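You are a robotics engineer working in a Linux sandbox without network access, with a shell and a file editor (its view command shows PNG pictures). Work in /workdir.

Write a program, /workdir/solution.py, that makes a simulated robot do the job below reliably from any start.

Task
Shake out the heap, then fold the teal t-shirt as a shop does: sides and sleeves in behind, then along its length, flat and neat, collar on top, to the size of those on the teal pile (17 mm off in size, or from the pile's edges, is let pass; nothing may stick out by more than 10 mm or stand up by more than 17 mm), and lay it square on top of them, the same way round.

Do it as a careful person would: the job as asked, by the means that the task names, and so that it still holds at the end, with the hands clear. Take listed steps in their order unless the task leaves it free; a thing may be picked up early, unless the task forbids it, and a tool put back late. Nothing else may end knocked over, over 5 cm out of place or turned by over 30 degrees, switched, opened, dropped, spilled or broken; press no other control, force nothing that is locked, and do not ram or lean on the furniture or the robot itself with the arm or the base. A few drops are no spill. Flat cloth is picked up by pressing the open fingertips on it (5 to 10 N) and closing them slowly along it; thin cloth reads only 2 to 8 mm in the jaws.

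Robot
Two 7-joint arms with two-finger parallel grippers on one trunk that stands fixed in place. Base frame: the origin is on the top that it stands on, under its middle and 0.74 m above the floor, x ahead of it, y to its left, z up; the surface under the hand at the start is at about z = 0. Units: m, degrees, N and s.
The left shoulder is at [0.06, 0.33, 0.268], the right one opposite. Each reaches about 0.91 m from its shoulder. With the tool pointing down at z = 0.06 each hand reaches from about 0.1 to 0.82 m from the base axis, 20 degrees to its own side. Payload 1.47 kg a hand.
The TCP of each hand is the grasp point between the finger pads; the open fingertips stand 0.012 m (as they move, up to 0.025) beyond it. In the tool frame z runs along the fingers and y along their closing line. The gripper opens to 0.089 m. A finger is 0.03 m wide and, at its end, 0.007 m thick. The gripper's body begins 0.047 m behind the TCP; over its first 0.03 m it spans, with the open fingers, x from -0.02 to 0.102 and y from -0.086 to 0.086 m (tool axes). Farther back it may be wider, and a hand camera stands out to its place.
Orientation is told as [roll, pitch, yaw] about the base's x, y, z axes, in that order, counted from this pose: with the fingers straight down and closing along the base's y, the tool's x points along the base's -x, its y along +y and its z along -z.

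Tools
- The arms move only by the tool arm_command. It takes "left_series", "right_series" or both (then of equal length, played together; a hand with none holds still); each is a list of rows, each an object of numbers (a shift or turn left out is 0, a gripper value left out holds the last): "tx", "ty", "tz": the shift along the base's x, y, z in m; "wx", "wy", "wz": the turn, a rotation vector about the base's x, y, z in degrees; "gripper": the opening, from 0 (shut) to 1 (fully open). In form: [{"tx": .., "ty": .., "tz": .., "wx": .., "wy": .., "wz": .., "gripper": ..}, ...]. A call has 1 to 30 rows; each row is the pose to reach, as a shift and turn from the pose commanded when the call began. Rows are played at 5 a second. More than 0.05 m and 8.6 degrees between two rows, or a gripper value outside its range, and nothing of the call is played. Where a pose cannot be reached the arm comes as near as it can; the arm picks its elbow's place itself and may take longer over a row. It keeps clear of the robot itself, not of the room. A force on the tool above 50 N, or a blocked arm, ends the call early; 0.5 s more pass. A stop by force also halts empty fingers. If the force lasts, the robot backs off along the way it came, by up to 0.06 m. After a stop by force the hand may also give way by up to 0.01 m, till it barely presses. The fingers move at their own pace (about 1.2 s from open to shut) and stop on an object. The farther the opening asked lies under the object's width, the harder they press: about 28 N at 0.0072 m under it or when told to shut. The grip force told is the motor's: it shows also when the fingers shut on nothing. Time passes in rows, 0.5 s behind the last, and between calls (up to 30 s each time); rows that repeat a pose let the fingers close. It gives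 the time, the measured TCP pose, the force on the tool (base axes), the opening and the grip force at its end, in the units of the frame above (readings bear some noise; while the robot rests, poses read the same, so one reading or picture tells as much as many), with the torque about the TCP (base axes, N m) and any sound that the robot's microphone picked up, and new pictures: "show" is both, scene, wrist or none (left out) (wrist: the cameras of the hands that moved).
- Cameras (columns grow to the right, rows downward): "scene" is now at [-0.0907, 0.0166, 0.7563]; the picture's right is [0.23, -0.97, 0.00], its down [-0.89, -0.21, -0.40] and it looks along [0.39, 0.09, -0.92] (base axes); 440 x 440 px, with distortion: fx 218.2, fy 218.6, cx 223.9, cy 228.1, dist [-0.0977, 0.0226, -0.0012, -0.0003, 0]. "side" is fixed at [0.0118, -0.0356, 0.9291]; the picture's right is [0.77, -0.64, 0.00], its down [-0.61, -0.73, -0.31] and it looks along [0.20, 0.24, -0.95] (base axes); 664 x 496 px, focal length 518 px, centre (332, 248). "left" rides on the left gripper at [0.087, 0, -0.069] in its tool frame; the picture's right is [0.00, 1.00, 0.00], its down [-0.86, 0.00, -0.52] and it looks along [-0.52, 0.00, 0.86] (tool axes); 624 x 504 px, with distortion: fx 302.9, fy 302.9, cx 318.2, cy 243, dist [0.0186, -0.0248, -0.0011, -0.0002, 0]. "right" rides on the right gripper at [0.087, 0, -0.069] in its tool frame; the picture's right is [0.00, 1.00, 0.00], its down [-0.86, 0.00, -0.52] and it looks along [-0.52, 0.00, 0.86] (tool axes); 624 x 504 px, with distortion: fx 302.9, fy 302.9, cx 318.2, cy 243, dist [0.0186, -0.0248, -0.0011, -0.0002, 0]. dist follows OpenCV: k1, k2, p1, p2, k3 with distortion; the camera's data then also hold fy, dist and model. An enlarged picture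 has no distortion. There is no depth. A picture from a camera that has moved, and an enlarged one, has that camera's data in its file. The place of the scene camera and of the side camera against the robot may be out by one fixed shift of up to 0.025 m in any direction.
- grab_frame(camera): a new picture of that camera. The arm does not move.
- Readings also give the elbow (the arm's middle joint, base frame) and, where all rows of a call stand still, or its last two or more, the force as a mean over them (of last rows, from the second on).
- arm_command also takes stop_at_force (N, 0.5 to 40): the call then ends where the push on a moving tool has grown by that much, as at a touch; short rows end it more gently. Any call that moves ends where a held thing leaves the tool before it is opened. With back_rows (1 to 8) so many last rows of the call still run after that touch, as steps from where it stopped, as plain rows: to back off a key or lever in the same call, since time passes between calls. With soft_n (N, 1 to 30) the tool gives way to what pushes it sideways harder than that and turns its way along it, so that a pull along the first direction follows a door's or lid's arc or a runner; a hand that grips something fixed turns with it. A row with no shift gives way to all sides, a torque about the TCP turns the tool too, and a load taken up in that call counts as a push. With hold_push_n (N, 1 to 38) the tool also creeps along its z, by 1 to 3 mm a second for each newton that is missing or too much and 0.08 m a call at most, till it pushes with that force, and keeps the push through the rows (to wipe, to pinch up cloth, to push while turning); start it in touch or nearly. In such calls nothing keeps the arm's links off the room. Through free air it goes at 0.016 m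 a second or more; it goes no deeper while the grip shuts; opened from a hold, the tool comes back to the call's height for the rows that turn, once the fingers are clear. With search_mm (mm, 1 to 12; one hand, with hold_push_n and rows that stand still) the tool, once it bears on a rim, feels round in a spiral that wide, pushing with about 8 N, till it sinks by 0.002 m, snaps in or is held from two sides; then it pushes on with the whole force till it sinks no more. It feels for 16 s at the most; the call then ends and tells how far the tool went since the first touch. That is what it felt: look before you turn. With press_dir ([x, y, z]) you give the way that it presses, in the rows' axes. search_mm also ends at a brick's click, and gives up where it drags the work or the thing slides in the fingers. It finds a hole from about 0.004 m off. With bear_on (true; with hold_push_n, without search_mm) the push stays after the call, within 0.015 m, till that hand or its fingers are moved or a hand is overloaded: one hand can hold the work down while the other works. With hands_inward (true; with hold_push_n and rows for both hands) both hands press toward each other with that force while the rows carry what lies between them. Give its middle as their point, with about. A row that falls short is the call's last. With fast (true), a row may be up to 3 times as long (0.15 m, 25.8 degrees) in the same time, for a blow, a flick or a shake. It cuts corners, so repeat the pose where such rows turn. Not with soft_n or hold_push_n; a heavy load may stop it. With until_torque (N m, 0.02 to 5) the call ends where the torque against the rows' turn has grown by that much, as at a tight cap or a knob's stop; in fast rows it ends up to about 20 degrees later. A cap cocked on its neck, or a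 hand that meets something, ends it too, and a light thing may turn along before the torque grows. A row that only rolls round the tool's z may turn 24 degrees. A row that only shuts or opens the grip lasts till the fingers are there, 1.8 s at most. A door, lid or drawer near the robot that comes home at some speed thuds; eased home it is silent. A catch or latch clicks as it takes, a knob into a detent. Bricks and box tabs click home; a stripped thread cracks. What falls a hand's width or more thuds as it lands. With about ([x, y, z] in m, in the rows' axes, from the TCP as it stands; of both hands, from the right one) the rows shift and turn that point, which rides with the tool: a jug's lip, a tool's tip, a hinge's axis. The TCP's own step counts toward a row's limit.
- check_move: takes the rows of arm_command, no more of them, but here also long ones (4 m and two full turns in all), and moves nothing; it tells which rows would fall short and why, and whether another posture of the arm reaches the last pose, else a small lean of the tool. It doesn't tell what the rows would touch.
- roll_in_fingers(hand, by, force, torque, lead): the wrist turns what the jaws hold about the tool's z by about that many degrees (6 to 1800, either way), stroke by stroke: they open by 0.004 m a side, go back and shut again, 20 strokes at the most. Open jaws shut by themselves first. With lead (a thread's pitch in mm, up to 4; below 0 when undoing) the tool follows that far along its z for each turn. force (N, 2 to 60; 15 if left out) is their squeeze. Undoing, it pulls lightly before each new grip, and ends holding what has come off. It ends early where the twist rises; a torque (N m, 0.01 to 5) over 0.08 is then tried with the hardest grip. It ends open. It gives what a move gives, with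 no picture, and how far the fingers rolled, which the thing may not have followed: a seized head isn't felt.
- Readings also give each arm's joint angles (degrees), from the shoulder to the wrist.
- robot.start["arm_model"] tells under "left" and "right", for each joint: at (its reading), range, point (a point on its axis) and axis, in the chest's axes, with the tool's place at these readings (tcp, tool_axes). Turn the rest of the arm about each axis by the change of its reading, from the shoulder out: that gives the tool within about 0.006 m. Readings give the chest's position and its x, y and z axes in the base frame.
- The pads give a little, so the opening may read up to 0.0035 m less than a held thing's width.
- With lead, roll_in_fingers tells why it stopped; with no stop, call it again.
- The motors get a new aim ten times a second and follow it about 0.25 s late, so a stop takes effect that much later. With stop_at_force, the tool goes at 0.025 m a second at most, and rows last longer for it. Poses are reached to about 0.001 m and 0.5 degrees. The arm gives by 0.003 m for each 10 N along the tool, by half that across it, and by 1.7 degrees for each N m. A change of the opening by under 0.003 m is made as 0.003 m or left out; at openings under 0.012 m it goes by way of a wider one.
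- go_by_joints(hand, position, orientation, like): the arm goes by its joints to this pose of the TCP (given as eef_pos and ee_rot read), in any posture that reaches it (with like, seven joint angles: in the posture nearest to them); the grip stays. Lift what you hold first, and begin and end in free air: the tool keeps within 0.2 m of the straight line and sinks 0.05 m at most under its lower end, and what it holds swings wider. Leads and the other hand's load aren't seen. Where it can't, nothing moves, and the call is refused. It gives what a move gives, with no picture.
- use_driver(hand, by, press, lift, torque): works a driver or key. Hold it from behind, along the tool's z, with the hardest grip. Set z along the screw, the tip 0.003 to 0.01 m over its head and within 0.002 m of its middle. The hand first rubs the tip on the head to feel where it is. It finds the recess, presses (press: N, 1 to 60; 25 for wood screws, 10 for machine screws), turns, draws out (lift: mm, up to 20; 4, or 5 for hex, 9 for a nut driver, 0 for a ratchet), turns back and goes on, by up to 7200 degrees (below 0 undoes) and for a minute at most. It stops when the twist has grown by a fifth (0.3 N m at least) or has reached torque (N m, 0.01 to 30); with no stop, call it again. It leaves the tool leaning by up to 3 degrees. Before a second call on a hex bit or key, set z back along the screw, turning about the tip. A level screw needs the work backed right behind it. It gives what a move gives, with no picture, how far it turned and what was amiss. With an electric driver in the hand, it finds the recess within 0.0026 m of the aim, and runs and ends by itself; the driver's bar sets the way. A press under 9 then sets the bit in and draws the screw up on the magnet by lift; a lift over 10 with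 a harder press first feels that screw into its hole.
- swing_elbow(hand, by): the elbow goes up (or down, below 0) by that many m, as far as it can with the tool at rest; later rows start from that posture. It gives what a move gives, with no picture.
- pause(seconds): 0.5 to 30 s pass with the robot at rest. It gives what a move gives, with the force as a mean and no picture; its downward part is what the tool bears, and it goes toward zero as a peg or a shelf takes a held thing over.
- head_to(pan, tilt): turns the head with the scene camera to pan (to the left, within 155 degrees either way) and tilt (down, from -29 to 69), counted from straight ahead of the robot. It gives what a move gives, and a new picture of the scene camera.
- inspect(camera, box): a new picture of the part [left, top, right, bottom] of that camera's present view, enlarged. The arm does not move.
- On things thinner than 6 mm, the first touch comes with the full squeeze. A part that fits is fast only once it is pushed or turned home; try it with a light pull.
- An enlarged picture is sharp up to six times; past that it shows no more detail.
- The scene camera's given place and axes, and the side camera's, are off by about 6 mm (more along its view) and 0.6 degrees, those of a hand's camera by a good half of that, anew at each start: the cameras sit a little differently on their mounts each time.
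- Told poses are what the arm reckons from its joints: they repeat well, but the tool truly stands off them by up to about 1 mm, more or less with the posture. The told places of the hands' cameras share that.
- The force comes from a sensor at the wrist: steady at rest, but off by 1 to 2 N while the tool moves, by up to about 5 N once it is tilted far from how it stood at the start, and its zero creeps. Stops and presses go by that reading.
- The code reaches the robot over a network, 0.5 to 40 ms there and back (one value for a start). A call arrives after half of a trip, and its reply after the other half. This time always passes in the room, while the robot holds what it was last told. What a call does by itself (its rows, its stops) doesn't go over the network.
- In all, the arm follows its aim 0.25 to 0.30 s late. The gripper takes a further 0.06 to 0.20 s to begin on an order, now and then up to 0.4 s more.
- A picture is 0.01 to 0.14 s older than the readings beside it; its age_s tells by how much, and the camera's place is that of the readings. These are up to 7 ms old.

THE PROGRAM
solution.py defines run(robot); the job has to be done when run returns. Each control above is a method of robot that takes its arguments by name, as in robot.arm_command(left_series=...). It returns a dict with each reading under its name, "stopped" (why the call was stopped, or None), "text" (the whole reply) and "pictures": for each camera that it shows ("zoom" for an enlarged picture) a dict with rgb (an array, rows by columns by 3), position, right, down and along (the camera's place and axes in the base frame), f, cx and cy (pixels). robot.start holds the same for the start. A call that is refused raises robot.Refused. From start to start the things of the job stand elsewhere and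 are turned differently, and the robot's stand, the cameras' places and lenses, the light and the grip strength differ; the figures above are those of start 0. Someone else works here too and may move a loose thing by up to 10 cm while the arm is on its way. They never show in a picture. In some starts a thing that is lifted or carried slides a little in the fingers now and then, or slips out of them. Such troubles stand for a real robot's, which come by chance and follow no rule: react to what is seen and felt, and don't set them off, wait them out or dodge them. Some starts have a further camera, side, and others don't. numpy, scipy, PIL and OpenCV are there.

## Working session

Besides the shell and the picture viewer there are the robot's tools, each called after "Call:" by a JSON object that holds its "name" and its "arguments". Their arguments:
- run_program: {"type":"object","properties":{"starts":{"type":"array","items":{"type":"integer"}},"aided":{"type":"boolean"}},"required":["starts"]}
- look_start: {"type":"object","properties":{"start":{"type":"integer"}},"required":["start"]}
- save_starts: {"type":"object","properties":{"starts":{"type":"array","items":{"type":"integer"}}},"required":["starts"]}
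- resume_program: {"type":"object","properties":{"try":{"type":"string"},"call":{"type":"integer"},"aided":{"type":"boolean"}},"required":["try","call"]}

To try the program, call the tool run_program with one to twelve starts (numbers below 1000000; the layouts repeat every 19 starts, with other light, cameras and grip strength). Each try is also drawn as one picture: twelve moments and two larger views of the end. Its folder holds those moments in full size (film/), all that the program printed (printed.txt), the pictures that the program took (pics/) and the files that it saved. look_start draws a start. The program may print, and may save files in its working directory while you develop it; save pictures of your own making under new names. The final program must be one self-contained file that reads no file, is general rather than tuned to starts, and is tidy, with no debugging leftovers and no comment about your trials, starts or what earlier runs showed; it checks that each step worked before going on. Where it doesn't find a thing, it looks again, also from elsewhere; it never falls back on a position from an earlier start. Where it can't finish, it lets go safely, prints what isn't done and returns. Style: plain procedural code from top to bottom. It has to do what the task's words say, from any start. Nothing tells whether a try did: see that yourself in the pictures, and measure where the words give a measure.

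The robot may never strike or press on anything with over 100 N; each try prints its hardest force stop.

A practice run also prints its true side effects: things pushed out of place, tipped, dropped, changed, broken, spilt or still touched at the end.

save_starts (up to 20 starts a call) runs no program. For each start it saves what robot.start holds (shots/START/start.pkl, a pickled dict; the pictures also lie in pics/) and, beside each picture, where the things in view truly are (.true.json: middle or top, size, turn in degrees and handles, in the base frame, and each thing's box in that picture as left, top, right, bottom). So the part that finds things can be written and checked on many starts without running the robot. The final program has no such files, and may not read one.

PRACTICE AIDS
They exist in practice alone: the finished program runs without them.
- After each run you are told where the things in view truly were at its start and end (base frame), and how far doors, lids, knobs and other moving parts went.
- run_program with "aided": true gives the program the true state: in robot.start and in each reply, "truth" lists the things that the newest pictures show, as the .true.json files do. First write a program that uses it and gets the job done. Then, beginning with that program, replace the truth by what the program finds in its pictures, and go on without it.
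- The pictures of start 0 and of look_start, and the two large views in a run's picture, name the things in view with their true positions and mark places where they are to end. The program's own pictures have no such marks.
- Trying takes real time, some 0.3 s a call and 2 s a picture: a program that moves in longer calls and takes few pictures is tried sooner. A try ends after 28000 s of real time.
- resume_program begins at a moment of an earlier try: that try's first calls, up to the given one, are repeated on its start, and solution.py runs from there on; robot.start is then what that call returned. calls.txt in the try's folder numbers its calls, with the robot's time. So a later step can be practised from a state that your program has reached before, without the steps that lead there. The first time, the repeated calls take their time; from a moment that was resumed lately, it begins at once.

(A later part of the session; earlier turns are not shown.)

```bash
cd /workdir; cat src/c_see.py; sed -n 1,290p src/d_job.py
```

```text
# ---------------------------------------------------------------- pictures
def project(pic, P):
    d = np.asarray(P, float) - pic['position']
    z = d @ pic['along']
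    x, y = d @ pic['right'] / np.maximum(z, 1e-3), d @ pic['down'] / np.maximum(z, 1e-3)
    r2 = x * x + y * y
    if pic.get('dist') is not None:
        k1, k2, p1, p2, k3 = pic['dist']
        s = 1 + k1 * r2 + k2 * r2 ** 2 + k3 * r2 ** 3
        x, y = x * s + 2 * p1 * x * y + p2 * (r2 + 2 * x * x), y * s + p1 * (r2 + 2 * y * y) + 2 * p2 * x * y
    uv = np.stack([pic['f'] * x + pic['cx'], pic.get('fy', pic['f']) * y + pic['cy']], -1)
    return np.where(((z < 0.01) | (r2 > 2.6))[..., None], -1e4, uv)


def grid(centre, half, cell):
    """Places on a square of the table, with x along the columns and y along the rows."""
    a = np.arange(-half, half + cell / 2, cell)
    return np.stack(np.meshgrid(centre[0] + a, centre[1] + a), -1)


def sample(pic, image, G, z=0.0):
    """What an image of this picture shows at places of a grid, at height z."""
    uv = project(pic, np.dstack([G, np.broadcast_to(z, G.shape[:2])])).astype(np.float32)
    return cv2.remap(image.astype(np.float32), uv[..., 0], uv[..., 1], cv2.INTER_LINEAR)


def blur(image, sigma):
    return cv2.GaussianBlur(image.astype(np.float32), (0, 0), sigma)


def opened(mask, size):
    return cv2.morphologyEx(mask.astype(np.uint8), cv2.MORPH_OPEN, np.ones((size, size), np.uint8)) > 0


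def grown(mask, size):
    return cv2.dilate(mask.astype(np.uint8), np.ones((size, size), np.uint8)) > 0


def tealness(pic):
    r, g, b = blur(pic['rgb'], 0.8).transpose(2, 0, 1)
    return (np.minimum(g, 1.25 * b) - r) / (g + r + 20)


def shading(pic, fine, coarse):
    light = np.log(pic['rgb'].mean(2) + 5)
    return blur(light, fine) - blur(light, coarse)


def past_fingers(pic):
    """The part of a hand camera's picture that its open fingers leave free."""
    v, u = np.indices(pic['rgb'].shape[:2])
    return clear_of_fingers((u - pic['cx']) / pic['f'], (v - pic['cy']) / pic['f']) > 0


def patches(mask, G, least=0.004):
    """Outlines of the patches in a mask that cover at least that area, the largest first."""
    cell = G[0, 1, 0] - G[0, 0, 0]
    found = cv2.findContours(mask.astype(np.uint8), cv2.RETR_EXTERNAL, cv2.CHAIN_APPROX_NONE)[0]
    found = sorted((c for c in found if cv2.contourArea(c) * cell ** 2 >= least), key=cv2.contourArea, reverse=True)
    return [G[c[:, 0, 1], c[:, 0, 0]] for c in found]


def filled(o, G):
    cells = np.round((o - G[0, 0]) / (G[0, 1, 0] - G[0, 0, 0])).astype(np.int32)
    return cv2.fillPoly(np.zeros(G.shape[:2], np.uint8), [cells], 1) > 0


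def area(o):
    return cv2.contourArea(o.astype(np.float32))


def depth_in(o, p):
    return cv2.pointPolygonTest(o.astype(np.float32), (float(p[0]), float(p[1])), True)


def extent(o, p, u, half=0.008):
    """How far an outline reaches from p along u, within a narrow lane."""
    lane = np.abs((o - p) @ left_of(u)) < half
    if not lane.any():
        raise Spoilt('the cloth does not lie as it should')
    far = (o[lane] - p) @ u
    return float(np.median(far[far > far.max() - 0.02]))


def straightest(points, guess, span, both=True, cell=0.001):
    """The direction near a guess along which the points (and, with both, across which) line up best."""
    def sharpness(a):
        bins = [np.bincount(((c - c.min()) / cell).astype(int) + 8, minlength=1) for c in (points @ unit(a + 90), points @ unit(a))]
        return sum(np.sum(np.convolve(b, np.hanning(11)) ** 2) for b in bins[:1 + both])
    return max(guess + np.arange(-span, span + 0.1, 0.5), key=sharpness)


def heights(pics, G, low, high):
    """Height of the surface over a grid, from two pictures of a hand camera."""
    grains = [shading(pic, 0.8, 3) for pic in pics]
    levels = np.arange(low, high, 0.0015)
    scores = []
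    for z in levels:
        a, b = (sample(pic, grain, G, z) for pic, grain in zip(pics, grains))
        scores.append(blur(a * b, 5) / np.sqrt(blur(a * a, 5) * blur(b * b, 5) + 1e-12))
    return cv2.medianBlur(levels[np.argmax(scores, 0)].astype(np.float32), 5)


MOUNT_SHIFTS = np.array(list(itertools.product(range(-9, 10), range(-7, 8), range(-12, 18)))) / 1000


def note_mount(h, pic):
    """Scores the shifts of a hand camera on its mount by how well they fit the edges of the open fingers in a picture."""
    p, R = measured(h)
    k = np.linspace(0, 1, 12)[:, None]
    edges = np.vstack([[-0.011, 0, 0.012] + k * [0.022, 0, 0], [0.015, 0, 0.006] - k * [0, 0, 0.028]])
    rim = np.vstack([edges + [0, side * opening(h) / 2, 0] for side in (1, -1)])
    light = blur(np.log(pic['rgb'].mean(2) + 10), 1.0)
    slope = np.clip(np.roll(light, -2, 1) - np.roll(light, 2, 1), -0.5, 0.5)
    uv = project(pic, p + (rim - MOUNT_SHIFTS[:, None]) @ R.T).astype(np.float32)
    S['fit'][h] += (cv2.remap(slope, uv[..., 0], uv[..., 1], cv2.INTER_LINEAR) * -np.sign(rim[:, 1])).mean(1)
    weights = np.maximum(S['fit'][h] - 0.9 * S['fit'][h].max(), 0) + 1e-12
    S['mount'][h] = weights @ MOUNT_SHIFTS / weights.sum()
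    log('   mount', h, np.round(S['mount'][h] * 1000, 1), round(S['fit'][h].max(), 2)) if S['fit'][h].max() < 1.2 else 0  #dbg


# ---------------------------------------------------------------- the table
ROOM = grid([0.4, 0.2], 0.95, 0.01)


def past_robot(pic):
    """The part of a picture that the arms and the mast leave free."""
    chains = [(np.array([[0, 0, 0], [-0.02, 0, 0.68]]), 0.045)]
    for h in HANDS:
        tcp, _, joints, _ = forward(h, S['last'][h + '_joint angles'])
        chains.append((np.vstack([np.r_[BASE[h], 0], joints[1:], tcp]), 0.095))
    free = np.ones(pic['rgb'].shape[:2], np.uint8)
    for chain, radius in chains:
        for p in np.linspace(chain[:-1], chain[1:], 12).reshape(-1, 3):
            u, v = project(pic, p)
            depth = (p - pic['position']) @ pic['along']
            if u > -1e3 and depth > 0.3:
                cv2.circle(free, (int(u), int(v)), int(pic['f'] * radius / depth), 0, -1)
    return free > 0


def top_view(pic, usable):
    """A picture laid on the table's plane: what it sees, its warmth, its greenness and its teal."""
    r, g, b = np.log(blur(pic['rgb'], 1.0) + 3).transpose(2, 0, 1)
    return dict(seen=sample(pic, usable, ROOM) > 0.99, warm=sample(pic, r - b, ROOM),
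                green=sample(pic, blur(g - 0.6 * r - 0.4 * b, 1.5), ROOM), teal=sample(pic, tealness(pic), ROOM) > 0.06)


def edge_lengths(view, normal):
    """For each offset along a normal, the length of line at which the table's colour gives way to another."""
    def at(name, k):
        return cv2.warpAffine(view[name].astype(np.float32), np.c_[np.eye(2), -k * normal], view[name].shape[::-1])
    usable = (at('plain', -1.5) > 0.99) & (at('plain', 1.5) > 0.99) & (at('warm', -1.5) > view['wood'] - 0.15)
    step = sum(np.clip((at(name, -1.5) - at(name, 1.5))[usable] / size, -1, 1) for name, size in (('warm', 0.2), ('green', 0.04)))
    return np.bincount(np.round(ROOM[usable] @ normal / 0.01).astype(int) + 200, step, 400) * 0.005


def table_edges(head_views, hand_views, near):
    """The table's edges as (outward normal, offset, wall). A wall is the one at the table's 'back' or one at an 'end'."""
    views = []
    for view in head_views + hand_views:
        plain = view['seen'] & ~grown(view['teal'], 5)
        close = plain & (norm(ROOM - near) < 0.45)
        if close.sum() > 200:
            wood = np.percentile(view['warm'][close], 70)
            views.append(dict(view, wood=wood, plain=plain & ~grown(view['warm'] > wood + 0.4, 5), rough=any(view is v for v in head_views)))
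    def lengths(a):
        return sum(np.convolve(edge_lengths(v, unit(a)), [0.1, 0.25, 0.3, 0.25, 0.1] if v['rough'] else [1.0], 'same') for v in views)
    def strength(a):
        return sum(lengths(a + turn).max() ** 2 for turn in (0, 90, 180, 270))
    along = max(np.arange(0.0, 90.0, 2.0), key=strength)
    along = max(along + np.arange(-1.5, 1.6, 0.5), key=strength)
    lines = []
    for a in along + np.array([0, 90, 180, 270]):
        found = lengths(a)
        found[:int(max(p @ unit(a) for p in (near, *BASE.values())) / 0.01) + 208] = 0
        k = np.argmax(found * np.linspace(1.6, 0.4, 400))
        if found[k] > 0.04:
            lines.append((unit(a), (k - 200) * 0.01))
    over = np.array([ROOM @ normal - offset for normal, offset in lines])
    edges = []
    for i, (normal, offset) in enumerate(lines):
        beyond = (over[i] > 0.03) & (over[i] < 0.25) & (np.delete(over, i, 0) < -0.05).all(0)
        before = (over < -0.03).all(0) & (over[i] > -0.25)
        drops = [np.median(tones[before & v['plain']], 0) - tones[beyond & v['plain']]
                 for v in views if (before & v['plain']).any() for tones in [np.dstack([v['warm'] - 4.5 * v['green'], v['green']])]]
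        if sum(map(len, drops)) > 50:
            (greyer, redder), (all_greyer, _) = np.percentile(np.concatenate(drops), [50, 20], axis=0)
            log('   edge', int(angle(normal)), round(offset, 2), round(greyer, 2), round(redder, 3))  #dbg
            if greyer > 0.11 or redder > 0.012:
                edges.append((normal, offset, bool(greyer > 0.11 and all_greyer > 0.04)))
    backs = [wall and any(not w and n @ normal < -0.9 and o + offset < 1.0 for n, o, w in edges) for normal, offset, wall in edges]
    return [(normal, offset, wall and ('back' if back or not any(backs) else 'end')) for (normal, offset, wall), back in zip(edges, backs)]


# ---------------------------------------------------------------- the shirt in a picture
def body_frame(o, e):
    """Middle of the hem, direction to the collar and the body's width, from an outline and a rough direction."""
    for _ in range(2):
        s = o @ e - np.percentile(o @ e, 5)
        sides = o[(s > 0.035) & (s < 0.19)]
        if len(sides) < 20:
            raise Spoilt('the shirt does not lie open')
        e = unit(straightest(sides, angle(e), 20, both=False))
    t = sides @ left_of(e)
    mid = (t.max() + t.min()) / 2
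    low, high = np.median(t[t < mid]), np.median(t[t > mid])
    centre = (sides @ e).mean() * e + (low + high) / 2 * left_of(e)
    return centre - extent(o, centre, -e, 0.07) * e, e, high - low


def print_mask(teal, red, inside):
    return ~grown(~inside, 5) & (teal < 0.55 * np.median(teal[inside])) & (red > 1.2 * np.median(red[inside]))


def printed(pic, o, z):
    """Outlines of the print within a piece of teal cloth, the largest first."""
    G = grid(middle(o), np.ptp(o, axis=0).max() / 2 + 0.01, 0.001)
    return patches(print_mask(sample(pic, tealness(pic), G, z), sample(pic, pic['rgb'][..., 0], G, z), filled(o, G)), G, 1e-5)


def print_pose(pic, o, z):
    """Middle of the printed disc and the direction across the wings in it, if they show."""
    marks = printed(pic, o, z)
    if not marks or not 0.004 < area(marks[0]) < 0.011:
        return None
    G = grid(middle(marks[0]), 0.09, 0.001)
    emblem = filled(marks[0], G)
    disc = cv2.morphologyEx(emblem.astype(np.uint8), cv2.MORPH_OPEN, cv2.getStructuringElement(cv2.MORPH_ELLIPSE, (51, 51))) > 0
    wings = G[emblem & ~grown(disc, 11)]
    if not disc.any() or len(wings) < 30:
        return None
    return G[disc].mean(0), np.linalg.svd(wings - wings.mean(0), full_matrices=False)[2][1]


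# ---------------------------------------------------------------- looking about
def picture(robot, h, calibrate=False):
    reply = robot.grab_frame(camera=h)
    truth(reply)  #dbg
    pic = reply['pictures'][h]
    if calibrate and opening(h) > FULL - 0.001:
        note_mount(h, pic)
    return dict(pic, position=pic['position'] + measured(h)[1] @ S['mount'][h])


def look_from_above(robot, points, height, hands=HANDS, sway=0.0):
    h, V = viewpoint(points, height, hands, sway)
    travel(robot, {h: V, OTHER[h]: resting(OTHER[h])} if len(hands) == 2 else {h: V}, FULL)
    return (h, V), picture(robot, h, calibrate=True)


def turn_head(robot, target):
    d = np.asarray(target) - S['head']
    reply = robot.head_to(pan=float(angle(d)), tilt=float(min(np.degrees(np.arctan2(-d[2], norm(d[:2]))), 66.0)))
    return take_reading(reply)['pictures']['scene']


def on_table(p):
    """How far places lie inside the table's edges."""
    return np.min([offset - p @ normal for normal, offset, _ in S['edges']] + [0.95 - norm(p - [0.06, 0.0])], 0)


def off_pile(p):
    """How far places lie outside the pile."""
    if not S.get('pile'):
        return np.ones(np.shape(p)[:-1])
    pile = S['pile']
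    return np.maximum(np.abs((p - pile['centre']) @ pile['up']) - pile['length'] / 2,
                      np.abs((p - pile['centre']) @ left_of(pile['up'])) - pile['width'] / 2)


def off_clutter(p):
    """How far places lie from the other things on the table."""
    cells = np.clip(np.round((p - ROOM[0, 0]) / 0.01).astype(int), 0, len(ROOM) - 1)
    return S['clutter'][cells[..., 1], cells[..., 0]]


def obstacles(p):
    """How far places lie from the table's edges, the robot and the other things."""
    gaps = [offset - p @ normal - (0.035 if wall else 0.0) for normal, offset, wall in S['edges']]
    gaps += [norm(p - base) - 0.085 for base in BASE.values()] + [norm(p - [0.02, 0.0]) - 0.11]
    return np.min(gaps + [off_clutter(p) - 0.02], 0)


def clearance(p):
    """How far places lie from all that the spread shirt has to keep off."""
    return np.minimum(obstacles(p), off_pile(p) - 0.02)


def teal_patches(pic, G, z):
    return patches(opened((sample(pic, tealness(pic), G, z) > 0.06) & (on_table(G) > -0.06) & (off_pile(G) > 0.012), 3), G)


def head_search(robot):
    """Rough place of the loose shirt, from the head."""
    travel(robot, {h: resting(h) for h in HANDS}, FULL)
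    for a in (0, 50, -50):
        pic = turn_head(robot, np.r_[0.4 * unit(a), 0])
        found = patches((sample(pic, tealness(pic), ROOM, 0.02) > 0.06) & (on_table(ROOM) > -0.05) & (off_pile(ROOM) > 0.05), ROOM)
        if found:
            return widened(found[0], 0.04)
    raise Spoilt('the shirt is nowhere to be seen')


def widened(o, by):
    return o + by * normed(o - middle(o))


def see_shirt(robot, name='', z=0.003):
    """A picture of the whole shirt from above, and its outline."""
    if S['seen'] is None:
        for attempt in range(4):
            _, pic = look_from_above(robot, S['shirt'], np.clip(0.3 + 0.45 * np.ptp(S['shirt'], axis=0).max(), 0.4, 0.53))
            G = grid(middle(S['shirt']), 0.45, 0.002)
            found = teal_patches(pic, G, z)
            if not found:
                S['shirt'] = head_search(robot)
                continue
            o = found[0]
            keep(name, pic, o, z)  #dbg
            cut = filled(o, G) & grown(sample(pic, past_fingers(pic), G, z) < 0.5, 3)
            S['shirt'], S['seen'] = np.vstack([o] + [ring(p, 0.06) for p in G[cut][::10]]), (pic, o)
            if not cut.any() or attempt > 1:
                break
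    if S['seen'] is None:
        raise Spoilt('the shirt is nowhere to be seen')
    return S['seen']


def relief(robot, view, centre, low, high, name=''):
    """Two pictures from either side of a viewpoint, a grid over a place and the heights there."""
    h, V = view
    aside = np.r_[0.035 * unit(V[3] + 90), 0, 0, 0, 0]
    if norm((V + aside - S['aim'][h])[:2]) > norm((V - aside - S['aim'][h])[:2]):
        aside = -aside
    travel(robot, {h: V + aside, OTHER[h]: resting(OTHER[h])}, FULL)
    pics = [picture(robot, h)]
    glide(robot, {h: S['aim'][h] - 2 * aside}, {h: S['aim'][h] - 2 * aside})
    pics.append(picture(robot, h))
    G = grid(centre, 0.18, 0.001)
    H = heights(pics, G, low - 0.006, high)
    keep_relief(name, pics, G, H, low)  #dbg
    return pics, G, H


def pile_in(pic, near, top):
    """The pile's place, direction and size, if it shows in this picture."""
    G = grid(near, 0.4, 0.002)
    for o in patches(opened((sample(pic, tealness(pic), G, top - 0.01) > 0.06) & (on_table(G) > -0.06), 3), G, 0.025):
        pose = print_pose(pic, o, top)
        if pose and area(o) < 0.06 and area(o) > 0.85 * np.prod(cv2.minAreaRect(o.astype(np.float32))[1]):
            disc, up = pose
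            up = up * np.sign(extent(o, disc, up, 0.05) - extent(o, disc, -up, 0.05))
            back, front = extent(o, disc, -up, 0.05), ((o - disc) @ up).max()
            width = 2 * min(extent(o, disc, side * left_of(up), 0.05) for side in (1, -1))
            return dict(centre=disc + (front - back) / 2 * up, up=up, length=front + back + 0.006, width=width + 0.006, top=top)


def note_clutter(view):
    """Adds the things that a view shows on the table, apart from the teal ones, to the map of distances from them."""
    table = view['seen'] & (on_table(ROOM) > 0.04)
    teal = np.any([filled(cv2.convexHull(o.astype(np.float32))[:, 0], ROOM) for o in patches(view['teal'], ROOM, 0.001)] + [view['teal']], 0)
    if (table & ~teal).sum() > 300:
        clutter = opened(table & ~teal & (view['warm'] > np.median(view['warm'][table & ~teal]) + 0.6), 4)
        S['clutter'] = np.minimum(S['clutter'], cv2.distanceTransform((~clutter).astype(np.uint8), cv2.DIST_L2, 5) * 0.01)
        log('clutter', clutter.sum(), *((ROOM[clutter].min(0), ROOM[clutter].max(0)) if clutter.any() else ())) if clutter.any() else 0  #dbg


def find_pile(robot, guesses, unseen=None):
    """Looks at the likely places, then at the parts of the table not yet seen, till the pile is found."""
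    guesses, unseen = list(guesses), on_table(ROOM) > 0.08 if unseen is None else unseen
    for _ in range(6):
        target = guesses.pop(0) if guesses else ROOM[np.unravel_index(blur(unseen, 9).argmax(), unseen.shape)]
        stand, pic = look_from_above(robot, ring(target, 0.16), 0.4, sway=0.035)
        view = top_view(pic, past_fingers(pic) & past_robot(pic))
        note_clutter(view)
        unseen = unseen & ~view['seen'] & (norm(ROOM - target) > 0.1)
        save('search', pic['rgb'][::2, ::2, ::-1])  #dbg
        pile = pile_in(pic, target, S['top'] + 0.03 * S['piled'])
        if pile:
            log('pile', {k: np.round(v, 3).tolist() for k, v in pile.items()}, round(angle(pile['up']), 1))  #dbg
            return dict(pile, view=stand)
        guesses += [middle(o) for o in patches(view['teal'] & (on_table(ROOM) > 0), ROOM, 0.008)
                    if min(norm(middle(o) - p) for p in [target] + guesses) > 0.05 and norm(middle(o) - middle(S['shirt'])) > 0.15]
    raise Spoilt('the pile is nowhere to be seen')


def gauge_pile(robot):
    """Measures the pile's height, and with it its place and size anew."""
    pile = S['pile']
    pics, G, H = relief(robot, pile['view'], pile['centre'], 0.0, 0.09, 'pile')
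    S['top'] = float(np.median(H[norm(G - pile['centre']) < 0.07]))
    seen = [pile_in(pic, pile['centre'], S['top']) or pile for pic in pics]
    pile.update({key: np.mean([one[key] for one in seen], 0) for key in ('centre', 'up', 'length', 'width')}, top=S['top'])
    log('gauged', {k: np.round(v, 3).tolist() for k, v in pile.items() if k != 'view'}, round(angle(pile['up']), 1))  #dbg


def survey(robot):
    """Finds the table's edges, the heap, the pile and the other things."""
    pics = robot.start['pictures']
    S['head'] = np.array(pics['scene']['position'])
    for h in HANDS:
        note_mount(h, pics[h])
    heads = [pics['scene']] + [turn_head(robot, np.r_[0.3 * unit(a), 0]) for a in (65, -40)]
    heads = [top_view(pic, past_robot(pic)) for pic in heads]
    hands = [top_view(pics[h], past_robot(pics[h]) & past_fingers(pics[h])) for h in HANDS]
    S['edges'] = table_edges(heads, hands, np.array([0.25, 0.1]))
    inside = on_table(ROOM) > 0
    teal = patches(heads[0]['teal'] & inside, ROOM, 0.0015) or patches(np.any([v['teal'] for v in heads + hands], 0) & inside, ROOM, 0.0015)
    if not teal:
        raise Spoilt('no teal cloth is to be seen')
    prints = [np.sum(filled(o, ROOM) & ~heads[0]['teal']) > 25 for o in teal]
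    loose = int(np.argmin(prints))
    S['shirt'] = ring(middle(teal[loose]), 0.16)
    seen = np.any([v['seen'] for v in heads + hands], 0)
    S['clutter'] = np.ones(ROOM.shape[:2])
    for view in heads:
        note_clutter(view)
    log('shirt', [np.round(middle(o), 2) for o in teal], prints)  #dbg
    for h in HANDS[::-1]:
        jump(robot, h, resting(h))
    S['top'] = 0.04
    unseen = (on_table(ROOM) > 0.08) & ~seen & (np.min([norm(ROOM - p) for p in (*BASE.values(), [0, 0])], 0) > 0.14)
    S['pile'] = find_pile(robot, [middle(o) for k, o in enumerate(teal) if k != loose and area(o) > 0.015], unseen)
    gauge_pile(robot)


# ---------------------------------------------------------------- shaking out
BODY_WIDTH, BODY_LENGTH, SHOULDER_LENGTH = 0.32, 0.43, 0.406       # the last is taken 0.09 m beside the middle
FOOTPRINT = np.array([(s, side * t) for side in (1, -1) for s, t in ((-0.22, 0.0), (-0.22, 0.08), (-0.22, 0.16), (-0.15, 0.16), (-0.08, 0.16), (0.0, 0.165),
                                                                     (0.07, 0.2), (0.125, 0.2), (0.17, 0.13), (0.215, 0.05), (0.1, 0.06), (-0.08, 0.06))])
HIGH = 0.37
# Places along the spread shirt and heights of the hands as they lay it by its sleeves, and by its hem.
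BY_SLEEVES = ((-0.1, 0.355), (-0.2, 0.35), (-0.18, 0.30), (-0.075, 0.18), (0.045, 0.04), (0.11, 0.006))
BY_HEM = ((-0.17, 0.08), (-0.05, 0.3), (0.08, 0.45), (0.23, 0.445), (0.19, 0.40), (0.06, 0.25), (-0.1, 0.06), (-0.2, 0.006))


def footprint(centre, e):
    return centre + FOOTPRINT[:, :1] * e + FOOTPRINT[:, 1:] * left_of(e)


def working_room(centre, e):
    """How much room (below 0) the hands lack to lay the shirt out at this place and make its folds there."""
    d = left_of(e)
    def room(folds, spins):
        ways = [arc((centre + s0 * e + t0 * d, centre + s1 * e + t1 * d, along, 0.01), 3, 0.5, 0) for s0, t0, s1, t1, along in folds]
        return max(share_out(ways, 12, spins)[0], -0.03)
    needed = [room([(-0.228, t, 0.17, t, d) for t in (0.072, -0.072)], NO_SPINS) + 0.004]
    needed += [room([(0.1, side * 0.2, 0.1, -side * 0.01, e), (-0.2, side * 0.155, -0.2, side * 0.04, e)], CORNER_SPINS) for side in (1, -1)]
    for half, stroke in ((0.235, BY_SLEEVES[1::2]), (0.145, BY_HEM[3::2])):
        needed += [min(slack(h, V), norm(V[:2] - BASE[h]) - 0.14) for s, z in stroke for h, V in holding([(centre + s * e, z)], S['sign'] * e, half)[0].items()]
    log('   place', np.round(centre, 2), round(angle(e)), np.round(needed, 3)) if P.get('v') else 0  #dbg
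    return min(min(needed) - 0.016, 0)


def work_place():
    """Middle and direction for the spread shirt. It is turned over on its way to the pile, so its collar points against the pile's."""
    S['sign'] = -1 if S['pile']['up'][0] > 0 else 1
    C = ROOM[(on_table(ROOM) > 0.15) & (ROOM[..., 0] > 0.25)]
    options = []
    for a in np.arange(-40.0, 41.0, 10.0):
        e, across = S['sign'] * unit(a), unit(a + 90)
        reach = np.array([norm(C + s * e + side * 0.07 * across - BASE[h]) for s in (-0.21, 0.2) for h, side in zip(HANDS, (1, -1))])
        sides = np.max([np.min([np.maximum(norm(C + 0.1 * e + 0.2 * side * across - BASE[h]), norm(C - 0.2 * e + 0.15 * side * across - BASE[OTHER[h]]))
                                for h in HANDS], 0) for side in (1, -1)], 0)
        clear = clearance(footprint(C[:, None], e)).min(1)
        score = (np.minimum(clear, 0.015) + 0.2 * np.minimum(reach.min(0) - 0.28, 0) - 0.15 * np.maximum(np.maximum(reach.max(0), sides), 0.74)
                 - 2e-4 * abs(a) - 3e-4 * max(abs(wrap(angle(-e) - angle(S['pile']['up']))) - 35, 0))
        for _ in range(4):
            k = np.argmax(score + 0.01 * clear - 0.02 * reach.max(0))
            options.append((score[k], C[k], e))
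            score[norm(C - C[k]) < 0.016] = -1
    best = None
    for bound, centre, e in sorted(options, key=lambda option: -option[0])[:14]:
        if best is None or bound > best[0] + 0.002:
            score = bound + working_room(centre, e)
            best = (score, centre, e) if best is None or score > best[0] else best
    log('work place', np.round(best[1], 3), round(angle(best[2])), round(best[0], 3))  #dbg
    return best[1:]


def shaking_place():
    """Where the shirt is held up: over the work place, and turned so that the head sees one of its faces."""
    centre, e = S['place']
    view = angle(centre - S['head'][:2])
    return centre, unit(np.clip(angle(S['sign'] * e), view - 25, view + 25))


def end_of(o, tip, toward):
    """A place to pinch at a tip of the cloth, and the way inward from it."""
    q = o[norm(o - tip) < 0.035].mean(0)
    inward = normed(toward - q)
    return q + 0.006 * inward, inward


SPINS = (0.0, 30.0, -30.0, 60.0, -60.0)
CORNER_SPINS = (0.0,), (0.0, 25.0, -25.0, 50.0, -50.0)


def end_stance(q, inward):
    return np.array([[q[0], q[1], 0.002, angle(inward), 0, 0]])


def reach_ends(ends, orders=(HANDS, HANDS[::-1])):
    """The room and the stances for taking two ends of the cloth at once and lifting them."""
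    options = []
    for order in orders:
        room, ways = share_out([end_stance(*end) for end in ends], spins=(SPINS, SPINS), orders=[order])
        grips = {h: V[0] for h, V in ways.items()}
        options.append((min(room, room_along(lifting(grips)[0]) + 0.012) if room > 0 else room, grips))
    return max(options, key=lambda option: option[0])


def pinch_ends(robot, ends, orders=(HANDS, HANDS[::-1]), least=0.005):
    """Takes two ends of the cloth at once, if there is room for that."""
    room, grips = reach_ends(ends, orders)
    log('both ends: room', round(room, 3), {h: np.round(V, 2).tolist() for h, V in grips.items()})  #dbg
    if room > least:
        pinch(robot, grips, {h: inward for h, (_, inward) in zip(grips, ends)}, 0.03, push=6.0)
    return room > least


def draw_out(robot, ends):
```

```bash
cd /workdir; sed -n 291,640p src/d_job.py
```

```text
    """Takes one end with one hand and draws the cloth out in a line, then takes the end that trails with the other."""
    centre, ahead = shaking_place()
    options = []
    for (h, side), ((end, inward), (other, _)) in itertools.product(zip(HANDS, (1, -1)), (ends, ends[::-1])):
        V, room, _ = (best[0] for best in postures(h, end_stance(end, inward), 1, SPINS))
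        u = unit(angle(end - other) + np.arange(-40.0, 41.0, 5.0))
        goals, tails = other + 0.5 * u, other + 0.18 * u
        rooms = np.min([clearance(other + k * u) + 0.08 - 0.2 * k for k in (0.25, 0.4, 0.5)] + [norm(goals - base) - 0.3 for base in BASE.values()]
                       + [0.72 - norm(tails - BASE[OTHER[h]]), 0.65 - norm(goals - BASE[h]), 0.1 * side * u[:, 1]], 0)
        k = np.argmax(np.minimum(rooms, 0.04) + 0.03 * u @ u[8])
        across = side * left_of(ahead)
        aloft = [np.r_[end, 0.3], np.r_[centre - 0.15 * across, 0.38], np.r_[centre - 0.02 * across, 0.25], np.r_[centre + 0.24 * across, 0.06]]
        for bound, way, cam, behind in ((rooms[k], [np.r_[goals[k], 0.06]], V[0, 3], goals[k] + 0.3 * normed(end - goals[k])),
                                        (0.01 - 1e-3 * norm(end - BASE[h]), aloft, np.clip(V[0, 3], -60, 60), centre - 0.16 * across)):
            way = [V[0], raised(V[0], 0.035) - np.r_[0.03 * inward, 0, 0, 0, 0], *free_way(h, through(way, 0.09), cam)]
            free = room_along([{h: W, OTHER[h]: resting(OTHER[h])} for W in way]) + 0.008
            options.append((min(room, bound, free), h, way, inward, behind))
    room, h, way, inward, behind = max(options, key=lambda option: option[0])
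    goal, second = way[-1][:2], OTHER[h]
    log('draw', h, np.round(goal, 3), round(room, 3), len(way))  #dbg
    if room < 0:
        raise Spoilt('the shirt is out of reach')
    travel(robot, {h: raised(way[0], HOVER), second: resting(second)}, 0.03)
    pinch(robot, {h: way[0]}, {h: inward}, 0.03, push=5.5)
    glide(robot, *[{h: W} for W in way[1:]])
    _, pic = look_from_above(robot, ring(behind, 0.17), 0.42, [second])
    found = teal_patches(pic, grid(behind, 0.4, 0.002), 0.003)
    if not found or opening(h) < 0.001:
        raise Halt('the shirt slipped from the hand')
    o = found[0]
    keep('dragged', pic, o, 0.003)  #dbg
    q, inward = end_of(o, o[norm(o - goal).argmax()], goal)
    V, rooms, costs = postures(second, end_stance(q, inward), 25, SPINS)
    rooms = np.minimum(rooms, apart(limbs(second, V[:, 0])[0], limbs(h, S['aim'][h])[0]))
    if rooms.max() < 0.005:
        raise Halt('the trailing end is out of reach')
    pinch(robot, {second: V[np.argmax(rooms - costs), 0]}, {second: inward}, 0.03, push=5.5)


def take_heap(robot):
    """Takes two ends of the cloth: those that lie farthest in the likely directions, else those farthest apart."""
    _, o = see_shirt(robot, 'heap')
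    free = o[off_pile(o) > 0.04]
    if not len(free):
        raise Spoilt('the shirt lies too near to the pile')
    tips = [free[(free @ u).argmax()] for u in S['likely']] or [free[norm(free[:, None] - free).max(1).argmax()]]
    tips = (tips + [free[norm(free - tips[0]).argmax()]])[:2]
    ends = [end_of(o, tip, middle(o)) for tip in tips]
    S['likely'] = []
    if not pinch_ends(robot, ends):
        draw_out(robot, ends)


def holding(marks, ahead, half, cams=(None, None), spacing=0.04):
    """Legs for both hands, side by side, through marks (place, height)."""
    points = through([np.r_[p, z] for p, z in marks], spacing)
    ways = [free_way(h, points + np.r_[side * half * left_of(ahead), 0], cam) for h, side, cam in zip(HANDS, (1, -1), cams)]
    return [dict(zip(HANDS, pair)) for pair in zip(*ways)]


def lifting(grips):
    """Legs that bring both hands from their grips to holding the shirt up, their half distance and their cameras' directions there."""
    centre, ahead = shaking_place()
    turn = wrap(angle(left_of(ahead)) - angle(grips['left'] - grips['right']))
    cams = []
    for h, side in zip(HANDS, (1, -1)):
        az = angle(centre + side * 0.2 * left_of(ahead) - BASE[h])
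        cams.append(az + np.clip(grips[h][3] + turn - az, -100, 100))
    half = np.clip(norm(grips['left'][:2] - grips['right'][:2]) / 2, 0.12, 0.19)
    return [{h: raised(grips[h], 0.05) for h in HANDS}] + holding([(centre, 0.25), (centre, HIGH)], ahead, half, cams, 0.2), half, cams


def lettering(rgb, G):
    """How plainly pale lettering shows under the disc, in an upright view of the hanging shirt (G: sideways, downward)."""
    r, g, b = blur(rgb, 0.8).transpose(2, 0, 1)
    found = patches(opened(tealness(dict(rgb=rgb)) > 0.025, 5), G)
    if not found:
        return 0.0
    o = found[0]
    top = np.mean([o[np.argmin(o[:, 1] + 3 * np.abs(o[:, 0] - t)), 1] for t in (-0.1, 0.1)])
    inside = filled(cv2.convexHull(o.astype(np.float32))[:, 0], G) & (np.abs(G[..., 0]) < 0.1) & (np.abs(G[..., 1] - top - 0.08) < 0.075)
    disc = opened(inside & (r > 1.4 * b) & (r > 1.3 * np.median(r[inside])), 7)
    x, bottom = (np.median(G[disc][:, 0]), G[disc][:, 1].max()) if disc.any() else (0.0, top + 0.02)
    bright, pale = (cv2.morphologyEx(image, cv2.MORPH_TOPHAT, np.ones((17, 1), np.uint8)) for image in (np.log(r + 5), 3 * r / (g + 5)))
    band = (np.abs(G[..., 1] - bottom - 0.024) < 0.022) & (np.abs(G[..., 0] - x) < 0.05) & ~grown(disc, 7)
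    return np.median((np.minimum(bright, pale) * band).max(0)[band.any(0)])


def front_shows(robot):
    """Whether the front of the held shirt faces the head."""
    centre, ahead = shaking_place()
    G = grid([0.0, 0.1], 0.2, 0.002)
    places = np.dstack([centre + G[..., :1] * left_of(ahead), HIGH - G[..., 1]])
    pic = turn_head(robot, np.r_[centre, HIGH - 0.15])
    uv = np.clip(project(pic, places).reshape(-1, 2), 0, np.array(pic['rgb'].shape[1::-1]) - 1)
    pic = robot.inspect(camera='scene', box=[int(a) for a in np.r_[uv.min(0), uv.max(0)]])['pictures']['zoom']
    rgb = sample(pic, pic['rgb'], places[..., :2], places[..., 2])
    save('hang', rgb[..., ::-1])  #dbg
    log('lettering', round(lettering(rgb, G), 2))  #dbg
    return lettering(rgb, G) > 0.27


def hold_up(robot):
    """Lifts the shirt by the two ends held, stretches it and shakes it. Returns the hands' half distance and their cameras' directions."""
    centre, ahead = shaking_place()
    legs, half, cams = lifting(S['aim'])
    glide(robot, *legs)
    slackened = force('right') - force('left')
    pull = 0.0
    while half < 0.29 and pull < 1.6:
        half += 0.02 if pull < 0.5 else 0.01
        glide(robot, *holding([(centre, HIGH)], ahead, half, cams))
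        pull = (force('right') - force('left') - slackened)[:2] @ left_of(ahead) / 2
    log('stretch', round(half, 3), round(pull, 1))  #dbg
    if pull < 1.0:
        raise Halt('the shirt is not held by both hands')
    half -= 0.006
    top = holding([(centre, HIGH)], ahead, half, cams)[0]
    low = {h: V + np.r_[0.02 * ahead, -0.07, 0, 0, 0] for h, V in top.items()}
    glide(robot, low, top, low, top, step=0.14, turn=24, fast=True)
    return half, cams


def setting_down(line, u, order, half):
    """Legs that turn the held shirt till its ends lie on a line, the first hand's farther along u, and set them down."""
    centre, ahead = shaking_place()
    side = 1 if order == HANDS else -1
    turn = wrap(angle(side * u) - angle(left_of(ahead)))
    legs = [dict(S['aim'])]
    for k, z, apart_by in ((0.25, 0.33, 0.18), (0.6, 0.25, 0.18), (0.9, 0.16, half), (1.0, 0.05, half), (1.0, 0.01, half)):
        cams = [S['aim'][h][3] + k * (wrap(angle(line + (1 if h == order[0] else -1) * half * u - BASE[h])) - S['aim'][h][3]) for h in HANDS]
        legs += holding([(centre + k * (line - centre), z)], unit(angle(ahead) + k * turn), apart_by, cams)
    return legs


def change_hands(robot):
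    """Sets the sleeves down, one beyond the other, and takes each with the other hand. This turns the shirt round."""
    centre, _ = shaking_place()
    options = []
    for shift, swing, half in itertools.product(grid([0, 0], 0.06, 0.06).reshape(-1, 2), (0, -12, 12), (0.2, 0.17)):
        line = centre + shift
        u = unit(angle(line - [0.06, 0.0]) + swing)
        clear = clearance(line + np.outer([-half, 0, half], u)).min()
        reach = max(norm(line + half * u - base) for base in BASE.values())
        options.append((min(clear - 0.04, 0) - 0.2 * max(reach, 0.72) - 0.05 * abs(line[1]) + 0.2 * half - 2e-4 * abs(swing), line, u, half))
    best = None
    for bound, line, u, half in sorted(options, key=lambda option: -option[0])[:10]:
        for order in (HANDS, HANDS[::-1]):
            if best is None or bound + 0.016 > best[0]:
                legs = setting_down(line, u, order, half)
                room = room_along(legs)
                if best is None or bound + room > best[0]:
                    room = min(room, reach_ends([(line + half * u, -u), (line - half * u, u)], [order[::-1]])[0], 0.016)
                    best = (bound + room, legs, u, order, room) if best is None or bound + room > best[0] else best
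    _, legs, u, order, room = best
    log('change hands: room', round(room, 3), order, {h: np.round(V, 2).tolist() for h, V in legs[-1].items()}, S['last']['time'])  #dbg
    glide(robot, *legs[1:])
    tips = [S['aim'][h][:2] for h in order]
    past_slips(robot, dict(S['aim'], gap=0.025, rows=3), {h: raised(V, 0.06) for h, V in S['aim'].items()})
    S['shirt'], S['seen'] = np.vstack([ring(p, r) for p, r in zip(tips + [np.mean(tips, 0)], (0.04, 0.04, 0.17))]), None
    _, o = see_shirt(robot, 'turned')
    ends = [end_of(o, o[np.argmax(o @ (side * u) - norm(o - tip))], middle(o)) for tip, side in zip(tips, (1, -1))]
    if not pinch_ends(robot, ends, [order[::-1]], 0.0):
        raise Spoilt('the sleeves are out of reach')


def spread(robot):
    """Holds the shirt up by its sleeves, shakes it and lays it face down."""
    take_heap(robot)
    for attempt in range(3):
        half, cams = hold_up(robot)
        if front_shows(robot) == (S['sign'] < 0) or attempt == 2:
            break
        change_hands(robot)
    centre, e = S['place']
    cams = [cam + wrap(angle(S['sign'] * e) - angle(shaking_place()[1])) for cam in cams]
    glide(robot, *holding([(centre + s * e, height) for s, height in BY_SLEEVES], S['sign'] * e, half, cams), step=0.049)
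    tell('laid')  #dbg
    grip(robot, HANDS, 0.03)
    S['shirt'], S['seen'], S['e'] = footprint(centre + 0.04 * e, e) + np.outer(FOOTPRINT[:, 1] * (FOOTPRINT[:, 0] > 0) * 0.2, left_of(e)), None, e
    S['likely'] = [-e]


def lay_by_hem(robot):
    """Lifts the shirt by the corners of its hem, so that the collar falls open, and lays it out."""
    pic, o = see_shirt(robot, 'first')
    sign = S['sign']
    across = sign * left_of(S['e'])
    corners = [o[(o @ (side * 0.8 * across - S['e'])).argmax()] for side in (1, -1)]
    across = normed(corners[0] - corners[1])
    inward = -sign * left_of(across)
    log('hem', round(norm(corners[0] - corners[1]), 3), np.round(corners, 3).tolist(), 'area', round(area(o), 4))  #dbg
    if abs(norm(corners[0] - corners[1]) - BODY_WIDTH) > 0.05:
        raise Spoilt('the hem does not lie open')
    spots = [corner + P['hem_in'] * inward - side * 0.02 * across for corner, side in zip(corners, (1, -1))]
    room, ways = share_out([np.array([[*q, 0.002, angle(across), 0, 0]]) for q in spots], orders=[HANDS], spins=[(0.0, 15.0, -15.0)] * 2)
    log('hem room', round(room, 3), {h: np.round(V[0], 3).tolist() for h, V in ways.items()})  #dbg
    if room < 0:
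        raise Spoilt('the hem is out of reach')
    pinch(robot, {h: V[0] for h, V in ways.items()}, {h: inward for h in HANDS}, 0.026, push=5.5)
    centre, e = S['place']
    half = norm(spots[0] - spots[1]) / 2
    cams = [S['aim'][h][3] + wrap(angle(e) - angle(inward)) for h in HANDS]
    glide(robot, {h: raised(V, 0.03) for h, V in S['aim'].items()},
          *holding([(centre + s * e, z) for s, z in BY_HEM], sign * e, half + P['taut'], cams, P['speed']), step=0.049)
    tell('laid')  #dbg
    clear = {h: V - np.r_[0.015 * e, 0, 0, 0, 0] for h, V in S['aim'].items()}
    glide(robot, dict(S['aim'], gap=0.02, rows=3), dict(clear, rows=2), {h: raised(V, 0.05) for h, V in clear.items()})
    S['shirt'], S['seen'], S['e'] = footprint(centre, e), None, e
    S['likely'] = [0.3 * e + left_of(e), 0.3 * e - left_of(e)]


# ---------------------------------------------------------------- folding
def arc(fold, count, rise, scoop):
    """Stances that take an edge over. At first the fingers lean toward the way they go, by scoop."""
    p, q, along, z = fold
    k = np.linspace(0, 1, count)[:, None]
    u, r = normed(q - p), norm(q - p) / 2
    return np.c_[p + u * r * (1 - np.cos(np.pi * k)), 0.001 + (z - 0.001) * k + rise * r * np.sin(np.pi * k),
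                 np.full(count, angle(along)), u * scoop * (1 - k)]


def turn_over(robot, folds, gap=0.03, push=7.0, rise=0.45, scoop=0.0, wipe=(0.025, 0.0), spins=NO_SPINS):
    """Takes one or two edges over, each (from, to, the edge's direction, height to let go at). Tells whether there was room."""
    def wiped(V, onward):
        return V + np.r_[wipe[0] * onward, wipe[1], 0, 0, 0]
    ways = [arc(fold, 5, rise, scoop) for fold in folds]
    room, ways = share_out([np.vstack([V, wiped(V[-1], normed(V[-1, :2] - V[0, :2]))]) for V in ways], spins=spins)
    log('turn over: room', round(room, 3), {h: (np.round(V[0], 3).tolist(), np.round(V[-1], 3).tolist()) for h, V in ways.items()})  #dbg
    if room < -0.003:
        return False
    onward = {h: normed(q - p) for h, (p, q, _, _) in zip(ways, folds)}
    pinch(robot, {h: V[0] for h, V in ways.items()}, onward, gap, push)
    count = int(max(norm(q - p) for p, q, _, _ in folds) / 0.02) + 4
    rows = {h: np.c_[arc(fold, count, rise, 0)[:, :3], np.linspace(V[0, 3:], V[-1, 3:], count)] for fold, (h, V) in zip(folds, ways.items())}
    legs = [{h: V[i] for h, V in rows.items()} for i in range(1, count)]
    past_slips(robot, *legs)
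    tell('over', list(ways))  #dbg
    clear = {h: wiped(V, onward[h]) for h, V in legs[-1].items()}
    past_slips(robot, dict(legs[-1], gap=0.02, rows=3), dict(clear, rows=2), {h: raised(V, 0.05) for h, V in clear.items()})
    return True


def check_open(robot):
    """Makes sure that the shirt lies open and face down, and notes its middle line."""
    pic, o = see_shirt(robot, 'open')
    m, e, width = body_frame(o, S['e'])
    d = left_of(e)
    lengths = [extent(o, m + side * 0.09 * d, e) for side in (1, -1)]
    sleeves = [o[((o - m) @ (side * d + 0.1 * e)).argmax()] for side in (1, -1)]  #dbg
    log('open', round(angle(e)), np.round(m, 3), 'width', round(width, 3), 'lengths', np.round(lengths, 3), round(((o - m) @ e).max(), 3), 'sleeves', np.round((sleeves - m) @ d, 3), 'area', round(area(o), 4))  #dbg
    if abs(width - BODY_WIDTH) > 0.025 or min(lengths) < SHOULDER_LENGTH - 0.05:
        raise Spoilt('the shirt does not lie open')
    if sum(map(area, printed(pic, o, 0.003))) > 0.002:
        raise Spoilt('the shirt lies face up')
    neck = np.mean([o[np.argmax(o @ e - (side * (o - m) @ d < 0))] for side in (1, -1)], 0)
    log('neck', np.round((neck - m) @ d, 3))  #dbg
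    S['hem'], S['e'] = m, normed(0.3 * e + 0.7 * normed(neck - m))


def fold_side(robot, out, lines):
    """Folds a side onto the back, on a line that lies so far out from the middle at the hem and at the sleeve."""
    m, e = S['hem'], S['e']
    def over(s, t, z, onward=0.0):
        crease = np.interp(s, (0.03, 0.32), lines + P['side_c'])
        return m + s * e + t * out, m + (s + onward) * e + (2 * crease - t) * out, e, z
    for attempt in range(4):
        _, o = see_shirt(robot, 'side', z=0.006)
        s, t = (o - m) @ e, (o - m) @ out
        log('side', np.round(lines, 3), np.round([extent(o, m + k * e, out) - np.interp(k, (0.03, 0.32), lines) for k in (0.02, 0.07, 0.13, 0.2, 0.26, 0.32, 0.36)], 3),  #dbg
            'other', np.round([extent(o, m + k * e, -out) for k in (0.02, 0.2, 0.32)], 3))  #dbg
        if t.max() < lines[1] + 0.035:
            return
        whole = min(extent(o, m + k * e, out, 0.015) for k in (0.03, 0.3)) > lines.max() + 0.035
        near = norm(o - o[np.argmax(t - 0.3 * np.abs(s - 0.32) * whole)]) < 0.02
        sleeve = s[near].mean(), t[near].mean() - P['side_in']
        if whole:
            corner = 0.02 - extent(o, m + (t[s < 0.05].max() - 0.025) * out, -e)
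            both = [over(*sleeve, P['sleeve_z']), over(corner, extent(o, m + corner * e, out) - 0.006, 0.008)]
        if not (whole and turn_over(robot, both, spins=CORNER_SPINS, **P['side'])):
            if not turn_over(robot, [over(*sleeve, 0.012, P['slant'] * 2 * (sleeve[1] - lines[1]) * whole)], **P['side']):
                raise Spoilt('a side is out of reach')
    raise Spoilt('a side stays out')


def fold_first_side(robot):
    fold_side(robot, left_of(S['e']), (S['pile']['width'] - np.array(P['narrower'])) / 2)
    S['likely'] = []


def fold_second_side(robot):
    """Folds the other side, at the pile's width from where the first fold has come to lie."""
    _, o = see_shirt(robot, 'side', z=0.006)
    m, e = S['hem'], S['e']
    widths = S['pile']['width'] - np.array(P['narrower'])
    folded = np.array([np.mean([extent(o, m + s * e, left_of(e)) for s in places]) for places in ((0.02, 0.04), (0.26, 0.3, 0.34))])
    fold_side(robot, -left_of(e), widths - np.clip(folded, widths / 2 - 0.015, widths / 2 + 0.015))


def fold_length(robot):
    """Folds the hem over toward the collar."""
    _, o = see_shirt(robot, 'strip', z=0.006)
    e = min(unit(angle(S['e']) + np.arange(-15.0, 15.1, 0.25)), key=lambda u: np.ptp(o @ left_of(u)))
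    d, c = left_of(e), middle(o)
    back, top = extent(o, c, -e, 0.07), ((o - c) @ e).max()
    if abs(top + back - S['pile']['length']) < 0.04:
        return
    places = c + np.outer([0.02 - back, -0.08, 0.0, top - 0.14, top - 0.1, top - 0.06], e)
    sides = np.array([[extent(o, p, side * d) for side in (1, -1)] for p in places])
    widths, hem = sides.sum(1), places[0] + sides[0] @ [0.5, -0.5] * d
    log('strip widths', np.round(widths, 3), 'middles', np.round(sides @ [0.5, -0.5], 3), 'length', round(top + back, 3), 'all', round(np.ptp(o @ d), 3), round(wrap(angle(e) - angle(S['e'])), 1))  #dbg
    if np.abs(widths - S['pile']['width']).max() > 0.05 or top + back < BODY_LENGTH - 0.06:
        raise Spoilt('the sides are not folded in evenly')
    line = ((o - hem) @ e).max() - S['pile']['length'] + P['shorter']
    def over(t):
        s = 0.004 - extent(o, hem + t * d, -e, 0.015)
        return hem + s * e + t * d, hem + (2 * line - s - P['len_c']) * e + t * d, d, 0.016
    if not turn_over(robot, [over(side * max(widths[0] / 2 - P['len_in'], 0.066)) for side in (1, -1)], **P['len']):
        raise Spoilt('the hem is out of reach')
    S['shirt'], S['e'] = widened(o[(o - hem) @ e > line], 0.02), e
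    if P['rounds'] >= 0:  #dbg
        centre = middle(S['shirt'])  #dbg
        pics, G, H = relief(robot, viewpoint(ring(centre, 0.16), 0.35, sway=0.035), centre, 0.0, 0.07, 'packet')  #dbg


# ---------------------------------------------------------------- onto the pile
def packet(o, e):
    """Middle of the fold, direction to the collar, length and width of the folded shirt."""
    e = unit(straightest(o, angle(e), 25))
    d, c = left_of(e), middle(o)
    c = c - (extent(o, c, -e, 0.06) - 0.04) * e
    sides = extent(o, c, d, 0.025), extent(o, c, -d, 0.025)
    fold = c - 0.04 * e + (sides[0] - sides[1]) / 2 * d
    return fold, e, ((o - fold) @ e).max(), np.ptp(o @ d)


# Share of the way to the pile and height as the folded shirt is lifted; way along the pile and height as it is laid; both in its own lengths.
LIFT = np.array([(0, 0), (0, 0.2), (0.02, 0.6), (0.12, 0.95), (0.33, 1.22), (0.66, 1.3)])
LAY = np.array([(1.07, 1.1), (1.07, 0.96), (0.87, 0.76), (0.69, 0.56), (0.5, 0.37), (0.33, 0.21), (0.16, 0.07), (0, 0), (-0.09, 0.02)])


def carrying_way(fold, e, length, centre, up, rough=False):
    """The room and both hands' stances for lifting the folded shirt by its fold and laying it, collar first, on a pile."""
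    start = np.r_[fold + P['c_in'] * e, 0.001, angle(e), 0, 0]
    end = np.r_[centre - (S['pile']['length'] / 2 - P['bite']) * up, S['pile']['top'] + P['c_z'], angle(e) + wrap(angle(-up) - angle(e)), 0, 0]
    options = []
    for tip in (0, 15, 30) if up[0] < 0 else (0,):
        lay = end + np.c_[LAY[:, :1] * (length - 0.01) * up, LAY[:, 1] * (length - 0.015), np.zeros(len(LAY)),
                          np.maximum(tip, np.clip(1.15 - 1.3 * LAY[:, :1], 0, 1) * P['tip']) * up]
        lift = start + LIFT[:, :1] * (lay[0] - start)
```

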